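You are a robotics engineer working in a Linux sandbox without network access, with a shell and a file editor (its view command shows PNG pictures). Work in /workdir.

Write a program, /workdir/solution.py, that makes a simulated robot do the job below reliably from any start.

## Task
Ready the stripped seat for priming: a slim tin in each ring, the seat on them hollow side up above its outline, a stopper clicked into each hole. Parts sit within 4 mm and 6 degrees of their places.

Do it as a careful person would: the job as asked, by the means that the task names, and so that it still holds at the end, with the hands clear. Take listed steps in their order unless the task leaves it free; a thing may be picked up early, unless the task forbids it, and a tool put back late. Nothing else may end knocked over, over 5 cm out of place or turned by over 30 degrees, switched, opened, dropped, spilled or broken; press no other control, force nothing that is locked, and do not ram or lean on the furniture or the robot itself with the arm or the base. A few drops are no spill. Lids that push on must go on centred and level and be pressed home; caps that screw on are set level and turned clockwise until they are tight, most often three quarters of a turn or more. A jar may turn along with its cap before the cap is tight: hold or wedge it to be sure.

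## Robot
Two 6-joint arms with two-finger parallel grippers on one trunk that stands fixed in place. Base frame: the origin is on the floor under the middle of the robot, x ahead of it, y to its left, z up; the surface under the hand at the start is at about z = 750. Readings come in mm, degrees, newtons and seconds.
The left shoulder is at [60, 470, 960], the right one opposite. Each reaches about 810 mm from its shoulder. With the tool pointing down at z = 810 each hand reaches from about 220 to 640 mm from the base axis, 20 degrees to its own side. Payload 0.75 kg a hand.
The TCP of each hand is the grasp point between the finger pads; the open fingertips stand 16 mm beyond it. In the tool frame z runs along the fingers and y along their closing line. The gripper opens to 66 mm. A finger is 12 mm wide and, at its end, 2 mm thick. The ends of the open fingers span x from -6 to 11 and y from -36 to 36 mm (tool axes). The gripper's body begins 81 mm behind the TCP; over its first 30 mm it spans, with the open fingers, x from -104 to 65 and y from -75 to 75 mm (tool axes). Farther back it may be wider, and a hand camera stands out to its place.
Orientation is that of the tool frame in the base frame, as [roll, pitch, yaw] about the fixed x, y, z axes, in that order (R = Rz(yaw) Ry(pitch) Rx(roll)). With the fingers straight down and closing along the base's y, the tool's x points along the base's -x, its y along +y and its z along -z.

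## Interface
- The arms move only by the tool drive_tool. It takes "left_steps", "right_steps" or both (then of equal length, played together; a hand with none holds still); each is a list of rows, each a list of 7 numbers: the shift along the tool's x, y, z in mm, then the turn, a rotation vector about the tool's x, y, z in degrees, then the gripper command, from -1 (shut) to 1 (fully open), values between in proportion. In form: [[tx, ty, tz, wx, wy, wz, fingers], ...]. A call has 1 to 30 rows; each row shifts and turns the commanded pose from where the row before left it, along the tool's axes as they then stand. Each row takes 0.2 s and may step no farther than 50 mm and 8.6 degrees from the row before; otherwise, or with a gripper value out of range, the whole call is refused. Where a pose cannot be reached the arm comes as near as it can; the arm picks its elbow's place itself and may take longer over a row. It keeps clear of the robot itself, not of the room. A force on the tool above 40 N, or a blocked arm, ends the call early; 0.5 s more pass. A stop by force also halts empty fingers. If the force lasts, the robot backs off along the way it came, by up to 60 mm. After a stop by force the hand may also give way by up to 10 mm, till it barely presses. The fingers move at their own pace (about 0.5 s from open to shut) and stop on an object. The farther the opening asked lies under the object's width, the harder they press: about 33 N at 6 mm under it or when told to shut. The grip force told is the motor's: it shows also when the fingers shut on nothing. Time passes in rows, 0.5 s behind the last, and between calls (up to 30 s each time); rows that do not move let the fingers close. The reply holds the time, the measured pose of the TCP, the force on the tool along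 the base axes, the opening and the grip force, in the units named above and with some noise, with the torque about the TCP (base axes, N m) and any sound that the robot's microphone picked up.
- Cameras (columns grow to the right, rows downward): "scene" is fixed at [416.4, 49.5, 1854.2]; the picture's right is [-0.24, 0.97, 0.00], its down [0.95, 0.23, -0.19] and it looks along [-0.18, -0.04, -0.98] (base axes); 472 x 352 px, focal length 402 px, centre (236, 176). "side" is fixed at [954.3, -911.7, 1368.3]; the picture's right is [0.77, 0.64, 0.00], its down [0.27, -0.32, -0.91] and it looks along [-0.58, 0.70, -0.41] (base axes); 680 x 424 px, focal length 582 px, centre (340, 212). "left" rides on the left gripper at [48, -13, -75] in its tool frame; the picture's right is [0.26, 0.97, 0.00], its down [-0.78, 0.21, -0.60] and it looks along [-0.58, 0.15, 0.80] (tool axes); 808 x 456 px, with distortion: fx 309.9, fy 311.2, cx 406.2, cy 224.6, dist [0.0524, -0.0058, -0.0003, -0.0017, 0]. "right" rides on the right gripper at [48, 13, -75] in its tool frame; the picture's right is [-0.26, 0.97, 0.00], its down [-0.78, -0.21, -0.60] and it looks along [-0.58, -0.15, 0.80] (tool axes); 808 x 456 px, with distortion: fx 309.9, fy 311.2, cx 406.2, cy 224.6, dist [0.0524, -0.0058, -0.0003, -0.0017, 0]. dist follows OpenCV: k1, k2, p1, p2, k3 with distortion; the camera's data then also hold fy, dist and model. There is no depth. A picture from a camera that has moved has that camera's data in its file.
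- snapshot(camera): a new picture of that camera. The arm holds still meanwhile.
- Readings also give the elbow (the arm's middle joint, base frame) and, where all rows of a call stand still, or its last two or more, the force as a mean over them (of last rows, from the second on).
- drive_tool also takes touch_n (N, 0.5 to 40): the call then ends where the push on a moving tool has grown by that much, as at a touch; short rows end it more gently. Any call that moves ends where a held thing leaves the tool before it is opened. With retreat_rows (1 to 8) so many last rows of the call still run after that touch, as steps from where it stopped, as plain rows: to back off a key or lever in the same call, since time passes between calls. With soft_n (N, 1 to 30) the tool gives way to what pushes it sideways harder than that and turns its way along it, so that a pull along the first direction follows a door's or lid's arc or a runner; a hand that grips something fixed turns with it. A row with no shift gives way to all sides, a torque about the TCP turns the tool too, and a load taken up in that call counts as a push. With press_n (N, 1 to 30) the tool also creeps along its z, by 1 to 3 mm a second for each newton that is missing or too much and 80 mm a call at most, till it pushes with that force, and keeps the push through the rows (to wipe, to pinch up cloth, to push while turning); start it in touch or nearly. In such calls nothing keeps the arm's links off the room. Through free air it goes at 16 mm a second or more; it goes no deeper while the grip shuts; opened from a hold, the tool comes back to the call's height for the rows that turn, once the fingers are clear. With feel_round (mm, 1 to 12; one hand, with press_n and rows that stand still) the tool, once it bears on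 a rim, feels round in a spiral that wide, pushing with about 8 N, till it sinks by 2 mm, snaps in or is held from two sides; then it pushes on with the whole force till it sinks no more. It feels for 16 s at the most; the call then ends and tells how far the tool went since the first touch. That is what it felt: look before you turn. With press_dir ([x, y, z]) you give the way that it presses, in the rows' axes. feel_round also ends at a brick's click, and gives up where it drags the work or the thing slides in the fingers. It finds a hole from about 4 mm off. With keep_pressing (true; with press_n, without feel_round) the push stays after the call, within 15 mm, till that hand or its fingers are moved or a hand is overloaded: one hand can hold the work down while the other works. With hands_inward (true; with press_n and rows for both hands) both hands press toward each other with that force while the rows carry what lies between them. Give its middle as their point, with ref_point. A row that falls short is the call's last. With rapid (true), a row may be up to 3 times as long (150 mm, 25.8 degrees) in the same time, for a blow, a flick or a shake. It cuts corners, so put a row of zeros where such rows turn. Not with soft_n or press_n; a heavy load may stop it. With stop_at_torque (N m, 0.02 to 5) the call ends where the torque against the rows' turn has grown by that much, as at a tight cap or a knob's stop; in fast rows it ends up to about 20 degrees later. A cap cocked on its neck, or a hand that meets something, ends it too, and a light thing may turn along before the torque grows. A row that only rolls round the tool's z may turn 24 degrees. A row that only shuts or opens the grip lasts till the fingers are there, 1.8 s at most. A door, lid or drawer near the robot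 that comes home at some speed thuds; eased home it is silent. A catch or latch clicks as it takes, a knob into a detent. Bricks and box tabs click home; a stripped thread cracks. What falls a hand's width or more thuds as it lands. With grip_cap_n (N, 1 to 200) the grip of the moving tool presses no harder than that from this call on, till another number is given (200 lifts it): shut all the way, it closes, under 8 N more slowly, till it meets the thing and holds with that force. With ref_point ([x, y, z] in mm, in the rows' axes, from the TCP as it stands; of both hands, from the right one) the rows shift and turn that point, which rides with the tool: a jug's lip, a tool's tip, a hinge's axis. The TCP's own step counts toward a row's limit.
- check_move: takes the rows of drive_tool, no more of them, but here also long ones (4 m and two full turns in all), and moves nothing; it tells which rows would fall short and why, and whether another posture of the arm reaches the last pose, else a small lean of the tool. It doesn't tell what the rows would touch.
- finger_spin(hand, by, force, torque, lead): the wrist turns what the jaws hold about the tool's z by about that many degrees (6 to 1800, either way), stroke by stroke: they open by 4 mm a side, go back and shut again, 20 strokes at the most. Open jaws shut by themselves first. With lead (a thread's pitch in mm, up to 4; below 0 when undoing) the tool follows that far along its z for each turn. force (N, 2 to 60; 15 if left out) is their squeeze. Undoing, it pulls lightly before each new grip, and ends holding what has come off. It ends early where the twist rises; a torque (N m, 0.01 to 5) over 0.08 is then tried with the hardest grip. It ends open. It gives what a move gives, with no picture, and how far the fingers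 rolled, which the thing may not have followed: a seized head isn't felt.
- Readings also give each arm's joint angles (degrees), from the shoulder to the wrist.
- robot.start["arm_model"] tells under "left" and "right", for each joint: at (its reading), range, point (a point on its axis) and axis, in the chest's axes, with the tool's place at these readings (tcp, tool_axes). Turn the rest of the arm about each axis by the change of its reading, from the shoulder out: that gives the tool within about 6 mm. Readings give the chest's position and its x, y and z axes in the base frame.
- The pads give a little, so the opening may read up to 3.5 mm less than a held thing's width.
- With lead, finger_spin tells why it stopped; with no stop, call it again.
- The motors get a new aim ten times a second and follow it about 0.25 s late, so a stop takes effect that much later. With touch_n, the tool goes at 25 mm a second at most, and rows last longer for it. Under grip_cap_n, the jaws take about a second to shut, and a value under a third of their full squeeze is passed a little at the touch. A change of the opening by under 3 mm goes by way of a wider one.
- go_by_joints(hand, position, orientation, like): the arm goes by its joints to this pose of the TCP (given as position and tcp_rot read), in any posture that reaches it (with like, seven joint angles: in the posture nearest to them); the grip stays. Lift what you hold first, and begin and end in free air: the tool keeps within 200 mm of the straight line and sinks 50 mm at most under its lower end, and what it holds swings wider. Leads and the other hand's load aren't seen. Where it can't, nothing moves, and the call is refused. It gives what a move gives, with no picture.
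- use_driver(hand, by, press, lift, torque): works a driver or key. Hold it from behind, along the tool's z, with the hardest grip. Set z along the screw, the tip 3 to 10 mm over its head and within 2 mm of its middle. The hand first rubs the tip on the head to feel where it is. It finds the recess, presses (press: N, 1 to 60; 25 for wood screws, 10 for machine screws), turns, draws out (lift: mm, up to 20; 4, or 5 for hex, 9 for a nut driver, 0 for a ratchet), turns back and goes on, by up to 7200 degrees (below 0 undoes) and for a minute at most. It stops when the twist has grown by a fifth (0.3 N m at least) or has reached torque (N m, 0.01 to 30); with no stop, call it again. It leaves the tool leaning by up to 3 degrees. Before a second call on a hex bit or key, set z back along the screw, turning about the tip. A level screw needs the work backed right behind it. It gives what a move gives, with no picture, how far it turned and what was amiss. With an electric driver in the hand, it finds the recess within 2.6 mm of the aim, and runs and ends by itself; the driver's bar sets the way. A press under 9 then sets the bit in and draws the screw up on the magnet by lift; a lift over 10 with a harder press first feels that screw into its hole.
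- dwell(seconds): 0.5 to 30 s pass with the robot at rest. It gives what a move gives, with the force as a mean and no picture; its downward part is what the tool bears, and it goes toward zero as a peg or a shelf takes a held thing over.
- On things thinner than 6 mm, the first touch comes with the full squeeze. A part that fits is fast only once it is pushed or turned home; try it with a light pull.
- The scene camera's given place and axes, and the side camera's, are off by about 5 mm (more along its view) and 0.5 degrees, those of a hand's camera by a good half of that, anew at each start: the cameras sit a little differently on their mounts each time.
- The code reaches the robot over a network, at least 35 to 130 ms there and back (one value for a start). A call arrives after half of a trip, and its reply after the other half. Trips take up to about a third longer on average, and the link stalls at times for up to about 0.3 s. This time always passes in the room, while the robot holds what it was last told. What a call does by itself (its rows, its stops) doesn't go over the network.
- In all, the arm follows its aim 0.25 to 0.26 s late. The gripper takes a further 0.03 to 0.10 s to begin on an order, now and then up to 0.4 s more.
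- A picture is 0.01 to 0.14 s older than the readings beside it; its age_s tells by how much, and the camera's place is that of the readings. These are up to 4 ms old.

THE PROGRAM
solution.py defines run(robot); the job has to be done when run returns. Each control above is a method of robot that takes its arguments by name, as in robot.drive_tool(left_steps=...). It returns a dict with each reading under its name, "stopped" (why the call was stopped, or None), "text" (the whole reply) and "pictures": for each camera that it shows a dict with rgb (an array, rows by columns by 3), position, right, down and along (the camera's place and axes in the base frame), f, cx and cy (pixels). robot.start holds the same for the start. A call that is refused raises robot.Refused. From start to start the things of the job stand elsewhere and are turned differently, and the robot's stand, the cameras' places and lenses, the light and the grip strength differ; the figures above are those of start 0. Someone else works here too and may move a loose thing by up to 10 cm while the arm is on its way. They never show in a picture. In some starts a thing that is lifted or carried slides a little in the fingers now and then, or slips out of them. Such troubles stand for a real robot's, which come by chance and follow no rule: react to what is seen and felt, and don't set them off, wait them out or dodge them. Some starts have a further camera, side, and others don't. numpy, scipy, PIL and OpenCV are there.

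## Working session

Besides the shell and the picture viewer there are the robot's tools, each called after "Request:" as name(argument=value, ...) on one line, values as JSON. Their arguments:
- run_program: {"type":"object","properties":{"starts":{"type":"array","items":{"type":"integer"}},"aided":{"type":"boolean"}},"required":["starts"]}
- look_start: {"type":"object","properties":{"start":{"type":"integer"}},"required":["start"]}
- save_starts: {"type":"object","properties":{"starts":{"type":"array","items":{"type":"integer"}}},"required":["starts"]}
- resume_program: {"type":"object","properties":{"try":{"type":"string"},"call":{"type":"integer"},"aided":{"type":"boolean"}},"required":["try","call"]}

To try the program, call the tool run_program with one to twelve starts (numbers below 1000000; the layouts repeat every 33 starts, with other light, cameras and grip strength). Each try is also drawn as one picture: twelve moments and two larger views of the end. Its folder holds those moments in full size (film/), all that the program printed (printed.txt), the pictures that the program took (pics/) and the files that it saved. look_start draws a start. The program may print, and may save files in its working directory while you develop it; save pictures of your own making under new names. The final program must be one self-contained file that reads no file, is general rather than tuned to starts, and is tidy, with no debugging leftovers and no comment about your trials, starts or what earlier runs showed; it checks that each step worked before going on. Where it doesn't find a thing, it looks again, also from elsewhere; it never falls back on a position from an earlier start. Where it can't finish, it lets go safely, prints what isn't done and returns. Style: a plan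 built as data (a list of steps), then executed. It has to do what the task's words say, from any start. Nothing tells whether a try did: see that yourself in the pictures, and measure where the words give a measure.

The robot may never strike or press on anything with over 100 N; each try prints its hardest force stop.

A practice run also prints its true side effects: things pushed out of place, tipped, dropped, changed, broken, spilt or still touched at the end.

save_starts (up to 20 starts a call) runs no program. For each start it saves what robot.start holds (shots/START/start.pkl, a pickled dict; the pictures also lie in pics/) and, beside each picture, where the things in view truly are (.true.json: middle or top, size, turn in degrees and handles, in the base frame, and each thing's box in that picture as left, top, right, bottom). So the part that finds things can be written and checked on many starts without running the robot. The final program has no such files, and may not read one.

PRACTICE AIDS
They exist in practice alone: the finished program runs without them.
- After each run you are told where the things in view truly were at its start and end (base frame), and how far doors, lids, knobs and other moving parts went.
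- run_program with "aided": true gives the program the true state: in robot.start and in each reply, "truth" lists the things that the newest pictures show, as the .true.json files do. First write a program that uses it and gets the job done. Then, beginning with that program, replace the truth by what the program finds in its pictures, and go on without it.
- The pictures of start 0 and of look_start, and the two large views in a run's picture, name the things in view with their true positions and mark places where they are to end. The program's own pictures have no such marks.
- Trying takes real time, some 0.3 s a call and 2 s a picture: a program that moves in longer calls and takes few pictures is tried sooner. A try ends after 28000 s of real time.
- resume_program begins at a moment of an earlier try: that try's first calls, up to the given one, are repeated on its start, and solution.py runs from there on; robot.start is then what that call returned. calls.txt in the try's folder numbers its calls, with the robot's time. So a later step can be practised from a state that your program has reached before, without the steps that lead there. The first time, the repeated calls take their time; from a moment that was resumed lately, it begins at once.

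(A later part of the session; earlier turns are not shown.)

```bash
cd /workdir && cat src/i_steps.py
```

```text
# ---------------------------------------------------------------- the steps

def find_the_board(job):
    """Parks the arms, finds the board from above, and lets each hand learn its errors from the board."""
    for arm in job.arms:
        job.body.follow({arm: arm.sweep(arm.q, arm.parked)})
        arm.rejoin()
    board = scene = None
    for camera in (name for name in ("scene", "side") if name in job.body.cameras and board is None):
        picture = job.body.snap(camera)
        board, scene = find_board(picture), scene or picture
    expect(board is not None, "the board is not in sight")
    job.scene = inv(board) @ scene.T
    room = Room(inv(pose(board[:3, 3] * [1, 1, 0] + (BENCH_IN_BASE - BENCH) * Z, about(Z, yaw_of(board)))))
    for arm in job.arms:
        arm.base = room.base
    job.room = room
    try:
        for arm in job.arms:
            located = 0
            for yaw, lean in ((-30, 12), (15, 24), (-60, 24), (0, 0), (45, 12), (-15, 36)):
                if located < 3:
                    job.view(arm, OUTLINE + 30 * arm.side * Y, 300, lean=lean, yaw=yaw * arm.side)
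                    if not arm.mount_known:
                        arm.find_mount(arm.snap())
                    located += job.look(arm).located
            expect(located >= 2, f"the {arm.name} hand does not see the board")
    except Trouble:
        job.room = None
        raise


def find_the_seat(job, above):
    """Notes where the seat lies, from the picture from above or else with the left hand."""
    seats = [find_seat(above, 0, (-150, -120), (130, 500))] + [find_seat(above, TIN_HEIGHT, (-60, -160), (60, 0))] * (len(job.set_tins) == 2)
    seats = [seat for seat in seats if seat]
    dev("seats", [(t.foot, t.tilt, t.share) for t in seats])
    if not seats or job.surveys > 1 and job.seat_ready:
        job.view(job.arms[0], [-20, 20, 30] if job.seat_ready else [0, 110 * (job.surveys % 4), 0], 360, lean=12)
        seats += [seat for seat in [find_seat(job.look(job.arms[0]), 0, (-150, -120), (130, 500))] if seat]
    expect(seats, "the seat is not in sight")
    T = levelled(max(seats, key=lambda seat: seat.share).T)
    if job.seat is None:
        job.seat = Thing("seat", T)
        job.room.things.append(job.seat)
    job.seat_is(T)
    job.seat_ready = job.seat_measured = False
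    if not job.seat_on_tins():
        job.set_tins = {}


def find_the_parts(job):
    """Looks for the seat, the tins and the stoppers from above and with the hands, from other sides each time."""
    job.surveys += 1
    for arm in job.arms:
        arm.allow_for_shift(3.0)
    pictures, side = [job.overview()], job.surveys % 3 - 1
    find_the_seat(job, pictures[0])
    for y in (-480, -290, -80) + (160,) * (job.surveys > 2):
        arm = job.arms[y < 0]
        job.view(arm, [0, y, 20], 340, lean=(24, 12, 36)[side], yaw=(0, 35, -35)[side])
        pictures.append(job.look(arm))
    for kind, wanted in (("tin", 2 - len(job.set_tins)), ("stopper", 3 - len(job.clicked))):
        seen = [thing for picture in pictures for thing in find_things(picture, kind, job.room)] if wanted else []
        if job.seat_on_tins() and wanted:
            seen += [thing for picture in pictures for thing in find_things(picture, kind, job.room, (-110, -260), (110, 90), TIN_HEIGHT)]
        former, found = job.loose(kind), job.room.but(job.loose(kind)).things
        for thing in agreed(seen)[:6] + [thing.at(thing.T, 0) for thing in former]:
            if wanted and thing.apart_from(found) and job.confirm(thing) and thing.apart_from(found):
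                found.append(thing)
                job.room.things.append(thing)
                wanted -= 1
        job.room.things = found
        expect(not wanted or job.seat_astray(), f"a {kind} is not in sight")
    for number, ring in enumerate(RINGS):
        for tin in job.loose("tin"):
            if norm((tin.foot - ring)[:2]) < 20 and not job.seat_astray():
                job.inspect(job.arms[1], tin)
                if in_ring(tin, ring):
                    job.set_tins[number] = tin
    job.known = True


def in_the_way(job):
    """The stoppers that are where the seat is slid and taken up, or that would be hard to get at beside it."""
    if job.seat_on_tins():
        return []
    return [t for t in job.loose("stopper") if t.foot[1] > -100 or t.tilt > 45
            or saddle_distance(t.middle[None] - OUTLINE)[0] < np.interp(t.middle[0], [-40, 40], [50, 90])]


def clear_the_way(job):
    """Stands a stopper aside, if need be by way of a spot midway, or after turning it or moving what bars the way to it."""
    stoppers = in_the_way(job)
    aside, midway = free_spots(job.room, stoppers[0], ASIDE, 100), free_spots(job.room, stoppers[0], MIDWAY, -np.inf)
    expect(job.stand(stoppers, aside) or job.stand([t for t in stoppers if t.foot[1] > -60 or t.tilt > 45], midway)
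           or job.turn_round(stoppers, aside[:1] + midway[:1]) or job.make_room(stoppers), "no hand can get at a stopper that is in the way")


def stand_a_tin(job):
    """Stands a tin in a ring, or brings that nearer. One that lies by the rings comes first: the other would hem it in."""
    tins = [t for t in job.loose("tin") if t.tilt > 45 and t.distance(RINGS).min() < 100] or job.loose("tin")
    empty = [number for number in (1, 0) if number not in job.set_tins]
    for number in empty:
        tin = job.move(job.arms, tins, upright_at(RINGS[number]), RING_HEIGHT)
        if tin:
            if in_ring(tin, RINGS[number]):
                job.set_tins[number] = tin
            return
    aside, midway = free_spots(job.room, tins[0], ASIDE, 60), free_spots(job.room, tins[0], MIDWAY, -np.inf)
    expect(job.stand([t for t in tins if t.tilt > 45 or all(norm(t.foot - spot) > 30 for spot in midway)], midway)
           or job.stand([t for t in tins if t.tilt > 45], aside) or job.turn_round(tins, [RINGS[empty[0]], *aside[:1], *midway[:1]])
           or job.make_room(tins), "no hand can get at a tin")


def slide_the_seat(job):
    """Brings the seat to where both hands can take it up, unless it lies there."""
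    job.view(job.arms[0], job.seat.hull(), 340, lean=12)
    expect(job.look_at_seat(job.arms[0], 4 * AT_REST).fit, "the seat is not where it was")
    goal, cost = plan_pick_up_place(job.arms, job.room, job.seat)
    job.seat_ready = (plan_carry(job.arms, job.room, job.seat, [job.seat.T])[0][0] < cost + 1.5 and abs(yaw_of(job.seat.T)) < 100
                      and job.seat.distance(RINGS).min() > TIN_RADIUS + 8)
    if not job.seat_ready:
        job.drag_seat(goal)


def lift_the_seat(job):
    """Both hands carry the seat onto the tins."""
    job.grip_seat()
    start, raised = job.seat.T, shifted(job.seat.T, 25 * Z)
    job.carry(job.arms, [start, raised], 6, force=SEAT_SHARE * Z)
    for arm in job.arms:
        seat = fit_thing(job.snap(arm), job.seat.at(arm.tool @ inv(job.holds[arm])), ASKEW)
        expect(arm.opening > 1.5 and (seat.share < 0.45 or seat.tilt < 12), "the seat does not come up level")
    job.carry(job.arms, [raised, *way_over_tins(job.holds, start), shifted(SEAT_PLACE, 8 * Z)], 15, force=SEAT_SHARE * Z)
    job.centre_seat(5, force=SEAT_SHARE * Z)
    job.carry(job.arms, [shifted(SEAT_PLACE, 5 * Z), shifted(SEAT_PLACE, -Z)], 2, force=SEAT_SHARE * Z, free=False)
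    job.set_seat_down()


def seat_in_place(job):
    far, turned = job.seat_error()
    return job.seat_measured and far < 2.3 + 0.12 * job.trims and turned < 2.5


def trim_the_seat(job):
    """Measures where the seat lies on the tins; both hands slide it into place if it is off."""
    if not job.seat_measured:
        job.measure_seat()
        return
    job.trims += 1
    job.grip_seat()
    job.carry(job.arms, [job.seat.T, SEAT_PLACE], 3, force=SEAT_SHARE / 2 * Z)
    job.set_seat_down()


def click_a_stopper(job, number):
    """One hand holds the seat down while the other pushes a stopper into a hole."""
    hole = apply(job.seat.T, HOLES[number])
    holders = {arm: presses(job.other(arm), hole, job.room) for arm in job.arms}
    stoppers = [t for t in job.loose("stopper") if norm(t.middle - hole) < 32] or job.loose("stopper")
    arm = job.take(job.arms, stoppers, lambda arm, held, room: plan_insertion(arm, held, hole, room, holders[arm])[0])
    if arm is None:
        hand_over_a_stopper(job)
        return
    _, T, press = plan_insertion(arm, arm.held, hole, job.room, holders[arm])
    expect(T is not None, "the stopper cannot be pushed in as it is held")
    spin, holder = (T @ arm.held.T)[:3, :3], job.other(arm)
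    job.travel(arm, shifted(T, 40 * Z))
    job.check_hold(arm, job.look_at_seat(arm))
    job.seat_measured = False
    job.hold_seat_down(holder, press)
    expect(job.push_in(arm, number, spin), "the stopper does not snap in")
    job.pushed[number] = job.release(arm, 12)
    job.stop_holding(holder)
    job.look_at_seat(arm)


def hand_over_a_stopper(job):
    """Stands a stopper in the seat where either hand can take it, or first brings it within better reach."""
    stoppers = job.loose("stopper")
    aside, job.seat_measured = free_spots(job.room, stoppers[0], ASIDE, 100), False
    expect(job.stand([t for t in stoppers if t.tilt > 45 or norm(t.foot - RELAY) > 15], [RELAY])
           or job.stand([t for t in stoppers if t.tilt > 45], aside) or job.turn_round(stoppers, [RELAY, *aside[:1]])
           or job.make_room(stoppers[:1]), "no hand can bring a stopper to its hole")


def parked(job):
    return all(abs(arm.q - arm.parked).max() < 0.1 for arm in job.arms)


def let_go(job):
    """Sets down whatever the hands hold, and draws them back."""
    job.known = False
    gripping = [arm for arm in job.arms if arm.grip < -0.9 and not arm.held]
    for arm in (arm for arm in gripping if arm.opening < 1.5):
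        job.stop_holding(arm)
    pinching = [arm for arm in gripping if arm.grip < -0.9 and arm.opening >= 1.5 and arm in job.holds]
    if pinching:
        job.lower_seat(pinching)
        job.leave_seat(pinching)
    for arm in job.arms:
        if arm.held and arm.opening > 6:
            with contextlib.suppress(Trouble):
                job.park(job.other(arm))
                job.put_away(arm)
        if arm.held and arm.opening > 6:
            thing = arm.held.at(arm.tool @ arm.held.T)
            arm.line(shifted(arm.tool, (job.room.ground(thing.middle) - thing.hull()[:, 2].min()) * Z), stride=6, free=False, touch_n=14)
        if arm.held:
            job.room.things.remove(job.release(arm))


Step = collections.namedtuple("Step", "aim reached action attempts")

PLAN = [
    Step("the board is found", lambda job: job.room is not None, find_the_board, 3),
    Step("the parts are found", lambda job: job.known, find_the_parts, 16),
    Step("the seat lies flat and off the rings", lambda job: not job.seat_astray(), Job.pull_seat_clear, 6),
    Step("no stopper is in the way", lambda job: not in_the_way(job), clear_the_way, 14),
    Step("a tin stands in each ring", lambda job: len(job.set_tins) == 2, stand_a_tin, 10),
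    Step("the seat lies within reach of both hands", lambda job: job.seat_ready or job.seat_on_tins(), slide_the_seat, 12),
    Step("the seat lies on the tins", lambda job: job.seat_on_tins(), lift_the_seat, 4),
    Step("the seat lies above its outline", lambda job: seat_in_place(job) or job.clicked and job.seat_error()[0] < 9, trim_the_seat, 14),
    *[Step(f"a stopper is clicked into the {name} hole", lambda job, k=k: k in job.clicked, lambda job, k=k: click_a_stopper(job, k), 6)
      for k, name in ((2, "far rear"), (1, "near rear"), (0, "nose"))],
    Step("the seat still lies above its outline", seat_in_place, trim_the_seat, 8),
    Step("the hands are clear", parked, lambda job: job.park(*job.arms), 3),
]


def run(robot):
    job, attempts = Job(robot), collections.Counter()
    while True:
        step = next((step for step in PLAN if not step.reached(job)), None)
        if step is None:
            print("Done: the seat is ready for priming.")
            return
        attempts[step] += 1
        if attempts[step] > step.attempts:
            break
        try:
            step.action(job)
        except MISHAPS as trouble:
            print(f"Not yet so that {step.aim}: {trouble}.")
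            with contextlib.suppress(*MISHAPS):
                let_go(job)
    with contextlib.suppress(*MISHAPS):
        job.park(*job.arms)
    print("Not done:", "; ".join(later.aim for later in PLAN[PLAN.index(step):-1]) + ".")
```

```bash
cd /workdir && cat src/h_job.py
```

```text
# ---------------------------------------------------------------- looking and handling

AT_REST = spread([3, 3, 0.2], [0.15, 0.15, 1.5])     # how unsure a known seat's pose is when it lies flat
ASIDE = np.array([15.0, -365.0, 0.0])       # where things that are in the way go
MIDWAY = np.array([-75.0, -110.0, 0.0])      # where both hands reach
RELAY = np.array([0.0, -70.0, TIN_HEIGHT + SEAT_FLOOR])     # in the seat, over the tins, where both hands reach
SEARCH = [(0, 0), (0, 0), (1.5, 0), (-1.5, 0), (0, 0), (0, 1.3), (0, -1.3), (2.7, 0), (-2.7, 0), (0, 0)]     # offsets tried at a hole
ASKEW = spread([4, 4, 3], [2, 2, 2])


def in_ring(tin, ring):
    return norm((tin.foot - ring)[:2]) < 4.5 and tin.foot[2] < 3 and tin.tilt < 3.5


class Job:
    """The robot, what it knows of the room, and the moves that the steps are made of."""

    def __init__(self, robot):
        self.body = Body(robot)
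        self.arms = self.body.arms
        self.room = self.seat = self.scene = None
        self.known = False      # the parts have been found since anything last went wrong
        self.surveys = 0
        self.set_tins = {}      # number of the ring: its tin
        self.pushed = {}        # number of the hole: the stopper that snapped into it
        self.seat_ready = self.seat_measured = False
        self.trims = 0
        self.holds = {}         # each arm's pose in the seat's frame, when it pinches the rim
        self.unbound = {}       # what each arm knew of its joints before that

    def other(self, arm):
        return self.arms[arm is self.arms[0]]

    def holds_fast(self, number):
        """Whether the last sound from a hole was a snap, rather than the pop of a stopper that came loose."""
        holes = apply(SEAT_PLACE, HOLES)
        return [sound for sound, hands in self.body.sounds if cdist(holes, hands).min(1).argmin() == number][-1:] == ["snap"]

    @property
    def clicked(self):
        return {number: stopper for number, stopper in self.pushed.items() if self.holds_fast(number)}

    def loose(self, kind):
        placed = [*self.set_tins.values(), *self.clicked.values()]
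        return [thing for thing in self.room.things if thing.kind == kind and thing not in placed]

    def seat_on_tins(self):
        return self.seat.foot[2] > TIN_HEIGHT - 10

    def seat_astray(self):
        """Whether the seat is propped up on something, or lies on the board over a ring."""
        over_ring = saddle_distance(apply(inv(self.seat.T), RINGS)).min() < RING_RADIUS + 2
        return self.seat.tilt > 5 or over_ring and not self.seat_on_tins()

    def seat_is(self, T):
        """Notes the seat's pose; stoppers that are in it go along."""
        for stopper in (t for t in self.room.things if t.kind == "stopper" and t.foot[2] > self.seat.foot[2] + 1):
            if saddle_distance(apply(inv(self.seat.T), [stopper.foot]))[0] < 0:
                stopper.T = T @ inv(self.seat.T) @ stopper.T
        self.seat.T = T

    # -- getting about

    def go(self, arm, q):
        path = route(arm, q, self.room, bulk(self.other(arm)))
        if path is None:
            raise Trouble(f"the {arm.name} arm has no clear way")
        expect(not self.body.follow({arm: path}), f"the {arm.name} arm was stopped on its way")

    def travel(self, arm, T):
        self.go(arm, arm.path([T])[0])

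    def park(self, *arms):
        for arm in arms:
            if abs(arm.q - arm.parked).max() > 0.1:
                self.go(arm, arm.parked)
                arm.rejoin()

    def slide(self, arm, *goals, **options):
        expect(not arm.line(*goals, **options), f"the {arm.name} hand was stopped")

    def near(self, arm, T, way, distances):
        """Nears the pose T from one side, in stages: joints that keep going one way come to rest most exactly."""
        for distance in distances:
            self.slide(arm, shifted(T, distance * way), stride=5)

    # -- looking

    def snap(self, arm):
        """A picture in which the other arm counts as hiding what is behind it."""
        picture, other = arm.snap(), bulk(self.other(arm))
        picture.hidden |= picture.silhouette([box(b[:3] - b[3], b[:3] + b[3]) for b in other if b[3] > 5]
                                             + [apply(self.other(arm).tool, part) for part in finger_bodies(self.other(arm).opening)], 4)
        return picture

    def covers(self, arm, but=None):
        return [t.hull() for t in self.room.things if t is not but] + ([apply(arm.tool, arm.held.hull())] if arm.held else [])

    def look(self, arm):
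        picture = self.snap(arm)
        picture.located = arm.locate(picture, self.covers(arm)) is not None
        return picture

    def look_at_seat(self, arm, unsure=AT_REST):
        """Takes a picture and, if the seat shows in it, notes where that is as this arm reckons places."""
        picture = self.snap(arm)
        start, unsure = (self.seat.T, ASKEW) if self.seat_astray() else (levelled(self.seat.T), unsure)
        covers = [t.hull() for t in self.room.things if t.kind == "stopper" or t.foot[2] > start[2, 3] - 50 and t.kind == "tin"]
        covers += [apply(arm.tool, arm.held.hull())] if arm.held else []
        picture.fit = (arm.locate(picture, covers, self.seat.at(start), unsure)
                       or arm.locate(picture, covers, self.seat.at(start), 9 * unsure))
        if picture.fit:
            self.seat_is(nudged(start, picture.fit.x[6:]))
        return picture

    def view(self, arm, points, distance, **wishes):
        """Takes the hand's camera to where it sees the points."""
        self.park(self.other(arm))
        _, T = plan_view(arm, np.array(points, float, ndmin=2), distance, self.room, **wishes)
        expect(T is not None, f"the {arm.name} hand gets no view of its work")
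        self.travel(arm, T)
        if arm.grip < 1:
            arm.open_to(66)

    def overview(self):
        """A picture from the scene camera with the arms out of the way, placed by the board."""
        self.park(*self.arms)
        picture = self.body.snap("scene")
        picture.T = self.scene
        return picture

    def inspect(self, arm, thing):
        """Looks closely at a tin or stopper, and notes how it stands or lies."""
        self.view(arm, thing.middle, 150 + 2.5 * thing.radius, lean=12 * (thing.kind == "tin"))
        picture = self.look(arm)
        around = 35 + 2 * thing.radius
        found = find_things(picture, thing.kind, self.room, thing.middle[:2] - around, thing.middle[:2] + around,
                            self.room.ground(thing.middle))
        found = [t for t in found if norm(t.middle - thing.middle) < 12 + thing.radius]
        expect(found, f"a {thing.kind} is not where it was")
        thing.T = found[0].T

    def confirm(self, thing):
        """Whether a tin or stopper is really there; one that was seen but faintly, or lying, is looked at closely."""
        if thing.share > 0.85 and thing.tilt < 45:
            return True
        with contextlib.suppress(Trouble):
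            self.inspect(self.arms[int(thing.middle[1] < 0)], thing)
            return True
        return False

    def check_hold(self, arm, picture):
        """Checks that the tin or stopper is between the fingers, and measures how it sits there."""
        expect(abs(arm.opening + 1.3 - 2 * arm.held.radius) < 3.5, f"the {arm.held.kind} is not in the hand")
        seen = fit_held(picture, arm.mount, arm.held, arm.opening, -arm.tool[2, :3])
        if seen.share > 0.45:
            arm.held.T = seen.T
        arm.held.share = seen.share

    # -- tins and stoppers

    def take(self, arms, things, use):
        """Takes up one of the things, in the way that is best for its use. Returns the arm, or None if there is no way."""
        for _ in range(3):
            _, way = plan_taking(arms, things, self.room, use)
            if way is None:
                return None
            arm, thing, _ = way
            self.inspect(arm, thing)
            _, way = plan_taking([arm], [thing], self.room, use)
            if way:
                break
        expect(way, f"the {thing.kind} cannot be taken as it lies")
        grasp, approach = inv(thing.T) @ way[2], APPROACH[thing.kind]
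        arm.open_to(opening_for(thing))
        self.travel(arm, backed(way[2], approach))
        for part in (0.7, 0.55):
            seen = fit_thing(self.look(arm), thing, spread([2.5, 2.5, 1.2], [1.5, 1.5, 3 * (thing.tilt > 45) + 0.1]))
            expect(seen.share > 0.42, f"the {thing.kind} is not where it was")
            thing.T, G = seen.T, seen.T @ grasp
            self.slide(arm, backed(G, part * approach))
        arm.settle(backed(G, 0.53 * approach), 3.2)
        self.near(arm, G, -approach * G[:3, 2], (0.36, 0.17, 0))
        expect(arm.miss(G, PAD) < 9 and arm.settle(G, 2.5, PAD) < 5, f"the fingers do not get round the {thing.kind}")
        arm.open_to(0)
        self.room.things.remove(thing)
        thing.T = centred(thing, inv(arm.tool) @ thing.T)
        arm.held = thing
        self.slide(arm, shifted(G, 40 * Z), stride=10)
        self.check_hold(arm, self.snap(arm))
        return arm

    def release(self, arm, wider=0.0):
        """Opens the hand before it eases off, so as not to pull, and draws it back. Returns the thing, as it is thought to rest."""
        thing, arm.held = arm.held, None
        thing.T = arm.tool @ thing.T
        self.room.things.append(thing)
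        arm.open_to(opening_for(thing) + wider)
        self.body.relax([arm])
        arm.line(backed(arm.tool, APPROACH[thing.kind]), stride=10)
        return thing

    def put(self, arm, goals, rim=0.0):
        """Sets the held thing down in one of the goal poses, into a rim of the given height, and lets go."""
        _, T = plan_setting(arm, arm.held, goals, self.room)
        expect(T is not None, f"the {arm.held.kind} cannot be set down as it is held")
        goal = T @ arm.held.T
        self.travel(arm, shifted(T, 40 * Z))
        for tries_left in (3, 2, 1, 0):
            for heights in ((24, 16), (10, 4)):
                self.check_hold(arm, self.look_at_seat(arm) if goal[2, 3] > TIN_HEIGHT else self.look(arm))
                T = goal @ inv(arm.held.T)
                self.near(arm, shifted(T, rim * Z), Z, heights)
            arm.settle(shifted(T, (rim + 4) * Z), 2.0, arm.held.foot)
            self.slide(arm, shifted(T, -2.5 * Z), stride=3, free=False)
            if apply(arm.tool, arm.held.foot)[2] < goal[2, 3] + max(rim / 2, 4) or not tries_left:
                break
            self.slide(arm, shifted(T, 40 * Z), stride=6, free=False)
        thing = self.release(arm)
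        thing.T = goal
        return thing

    def put_away(self, arm):
        """Sets the held thing down on a free spot near by: upright if the hand can, else as it hangs."""
        thing = arm.held.at(arm.tool @ arm.held.T)
        spots = free_spots(self.room, thing, thing.middle, 60)
        if thing.kind == "stopper" and self.seat_on_tins():
            spots.append(RELAY)
        for goals in [upright_at(spot) for spot in spots] + [as_it_is_at(thing, spot) for spot in spots]:
            if plan_setting(arm, arm.held, goals, self.room)[1] is not None:
                self.put(arm, goals)
                return

    def move(self, arms, things, goals, rim=0.0):
        """Moves one of the things to one of the goal poses and looks at it there. Returns it, or None if there is no way."""
        arm = self.take(arms, things, setting(goals))
        if arm is None:
            return None
        thing = self.put(arm, goals, rim)
        self.inspect(arm, thing)
        return thing

    def stand(self, things, spots):
        """Stands one of the things on the first of the spots that will do. Returns it, or None if there is no way."""
        for spot in spots:
            thing = self.move(self.arms, things, upright_at(spot))
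            if thing:
                return thing
        return None

    def turn_round(self, things, spots):
        """Lays a lying thing down anew, so that a hand can then stand it on one of the spots. Returns it, or None if there is no way."""
        use = setting([T for spot in spots for T in upright_at(spot)])
        for thing in (t for t in things if t.tilt > 45):
            rest = self.room.but([thing])
            for x in (0, 65, -65):
                goals = [T for y in (-340, -260, -180, -95, -20, 60) for T in as_it_is_at(thing, np.array([x, y, 0.0]))
                         if roomy(rest, thing.at(T)) and plan_taking(self.arms, [thing.at(T)], rest, use)[0] < 5]
                if goals and self.move(self.arms, [thing], goals):
                    return thing
        return None

    def make_room(self, things):
        """Moves away the nearest of what crowds the things. Returns whether anything was moved."""
        fixed = [*things, *self.clicked.values()] + [self.seat, *self.set_tins.values()] * bool(self.seat_on_tins())
        crowded = np.vstack([thing.hull() for thing in things])
        gaps = {other: other.distance(crowded).min() for other in self.room.things if other not in fixed}
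        away = max((ASIDE - 110 * Y, ASIDE + 90 * Y), key=lambda spot: cdist([spot], crowded).min())
        for other in sorted(gaps, key=gaps.get):
            if other is self.seat and gaps[other] < 45:
                self.pull_seat_clear()
                return True
            if other is not self.seat and gaps[other] < 5 * other.radius and self.stand([other], free_spots(self.room, other, away, 100)):
                self.set_tins = {number: tin for number, tin in self.set_tins.items() if tin is not other}
                return True
        return False

    # -- the seat

    def pinch(self, arm, grip):
        """Brings the open fingers astride the seat's rim, and notes their pose in the seat's frame."""
        arm.open_to(PINCH_OPENING)
        self.travel(arm, lookout(arm, self.seat.T @ grip, self.seat, self.room, bulk(self.other(arm))))
        expect(self.look_at_seat(arm).fit, "the seat is not where it was")
        T = self.seat.T @ grip
        self.travel(arm, hover(T))
        self.near(arm, T, Z, (30, 22, 14, 7, 0))
        arm.settle(T, 1.8, PAD)
        self.holds[arm], self.unbound[arm] = inv(self.seat.T) @ arm.tool, arm.middle

    def shut_on_rim(self, arms):
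        self.seat_measured = False
        self.body.open_to(arms, 0)
        expect(all(1.5 < arm.opening < 7 for arm in arms), "the seat's rim is not between the fingers")

    def lower_seat(self, arms):
        """The hands that still pinch a lifted seat set it down: on the tins if its weight is over them, else where it came from."""
        carried = arms[0].tool @ inv(self.holds[arms[0]])
        over_tins = apply(carried, SEAT_WEIGHT_AT)[1] < RINGS[1, 1] + 5
        rest = levelled(carried) if over_tins else self.seat.T
        drop = carried[2, 3] - rest[2, 3]
        if drop > 5:
            with contextlib.suppress(Trouble):
                self.carry(arms, [carried, shifted(rest, drop * Z)], 12, free=False)
            with contextlib.suppress(Trouble):
                self.carry(arms, [arms[0].tool @ inv(self.holds[arms[0]]), rest], 5, free=False, touch_n=14)

    def leave_seat(self, arms):
        for arm in arms:
            arm.middle = self.unbound[arm]
        self.body.relax(arms)
        self.body.open_to(arms, PINCH_OPENING)
        for arm in arms:
            arm.line(shifted(arm.tool, 25 * Z), hover(arm.tool), stride=12)

    def drag_seat(self, goal):
        """One hand slides and turns the seat on the board, as far toward the goal as one pinch allows."""
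        arm, grip, way = plan_drag(self.arms, self.room, self.seat, goal)
        self.park(self.other(arm))
        self.pinch(arm, grip)
        self.shut_on_rim([arm])
        self.slide(arm, *[shifted(S @ grip, Z) for S in way], stride=15, twist=5, free=False)
        self.seat_is(arm.tool @ inv(grip))
        self.leave_seat([arm])

    def pull_seat_clear(self):
        """Draws the seat back along the board, off the rings and whatever else it lies on or against."""
        self.view(self.arms[0], self.seat.hull(), 340, lean=12)
        self.look_at_seat(self.arms[0], 4 * AT_REST)
        y = np.clip(apply(self.seat.T, SEAT_WEIGHT_AT)[1] + 80, 215, 300)
        self.known = False
        self.drag_seat(cleared(-20, y, yaw_of(self.seat.T), self.room, self.seat))

    def eased(self, arms):
        """The holds on the seat, set as far apart as the hands are, so that these do not strain against each other."""
        one, two = arms[0], arms[-1]
        span = (self.holds[one] - self.holds[two])[:3, 3]
        slack = (norm((one.tool - two.tool)[:3, 3]) - norm(span)) / 2 * unit(span)
        return {one: shifted(self.holds[one], slack), two: shifted(self.holds[two], -slack)}

    def carry(self, arms, stops, stride, **options):
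        """Leads the seat, held by these hands, through poses."""
        poses = [stops[0]]
        for S in stops[1:]:
            poses += between(poses[-1], S, stride, 4)
        paths = {arm: arm.path([S @ hold for S in poses[1:]]) for arm, hold in self.eased(arms).items()}
        expect(not self.body.follow(paths, **options), "the seat was stopped or lost on its way")

    def grip_seat(self):
        """Both hands pinch the seat."""
        self.measure_seat()
        _, grips = plan_carry(self.arms, self.room, self.seat, [self.seat.T])[0]
        self.seat_ready = grips is not None
        expect(grips, "the hands cannot both reach the seat")
        for arm, grip in zip(self.arms, grips):
            self.pinch(arm, grip)
        self.shut_on_rim(self.arms)

    def centre_seat(self, height, **options):
        """Corrects both hands until the seat is over its place, so high above the tins."""
        goal = shifted(SEAT_PLACE, height * Z)
        for _ in range(6):
            misses = [(arm.tool - goal @ hold)[:2, 3] for arm, hold in self.eased(self.arms).items()]
            if norm(np.mean(misses, 0)) < 0.8 and max(map(norm, misses)) < 3:
                break
            self.carry(self.arms, [goal, goal], 5, **options)

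    def set_seat_down(self):
        """Both hands ease the seat into its place on the tins and let go; then it is measured."""
        self.centre_seat(0, force=SEAT_SHARE / 2 * Z)
        self.seat_is(SEAT_PLACE)
        self.leave_seat(self.arms)
        self.measure_seat()

    def measure_seat(self):
        """Has each hand look at the seat and the board together, and notes the weighted mean."""
        start, seen = levelled(self.seat.T), []
        for arm in self.arms[::-1]:
            self.view(arm, np.vstack([self.seat.hull(), saddle(0, 0, 40)[0] + OUTLINE]), 400, lean=24)
            fit = self.look_at_seat(arm, 2 * AT_REST).fit
            if fit:
                seen.append((np.linalg.inv(fit.cov[6:, 6:] + spread(0.3, 0.1)), gap(self.seat.T, start)))
        expect(seen, "the seat is not where it was")
        self.seat_is(nudged(start, np.linalg.solve(sum(weight for weight, _ in seen), sum(weight @ d for weight, d in seen))))
        self.seat_measured = True

    def seat_error(self):
        """How far the seat is from its place, in millimetres and degrees."""
        d = gap(self.seat.T, SEAT_PLACE)
        return norm(d[:3]), np.degrees(norm(d[3:]))

    def hold_seat_down(self, arm, T):
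        arm.open_to(0)
        self.travel(arm, hover(T))
        self.look_at_seat(arm)
        self.near(arm, T, Z, (22, 13, 6))
        self.slide(arm, shifted(T, -1.5 * Z), stride=2, free=False, force=-HOLD_DOWN * Z)

    def stop_holding(self, arm):
        self.body.relax([arm])
        arm.line(shifted(arm.tool, 12 * Z), hover(arm.tool), stride=5, free=False)

    def push_in(self, arm, number, spin):
        """Guides the held stopper's stem from well above into its hole and pushes until it snaps. Returns whether it did."""
        for ahead, aside in SEARCH:
            self.check_hold(arm, self.look_at_seat(arm, AT_REST / 4))
            home, foot = apply(self.seat.T, HOLES[number] - STEM * Z), arm.held.foot
            T = pose(home, spin) @ inv(arm.held.T)
            T = shifted(T, ahead * unit(cross(T[:3, 1], Z)) + aside * T[:3, 1])
            self.near(arm, shifted(T, STEM * Z), Z, (22, 15, 9, 3))
            arm.settle(shifted(T, (STEM + 3) * Z), 1.8, foot)
            before = apply(arm.tool, foot) - home
            self.slide(arm, shifted(T, -Z), stride=2, free=False)
            dev("push", ahead, aside, before, apply(arm.tool, foot) - home, self.holds_fast(number))
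            for force in (5, 10, 16):
                if self.holds_fast(number) or force > 5 and apply(arm.tool, foot)[2] - home[2] > STEM - 1.7:
                    break
                self.body.follow({arm: arm.path([shifted(T, -Z)])}, -force * Z, free=False)
                dev("  force", force, apply(arm.tool, foot) - home, self.holds_fast(number))
            if self.holds_fast(number):
                return True
            self.body.relax([arm])
            self.slide(arm, shifted(arm.tool, 5 * Z), shifted(T, 40 * Z), stride=7, free=False)
        return False
```

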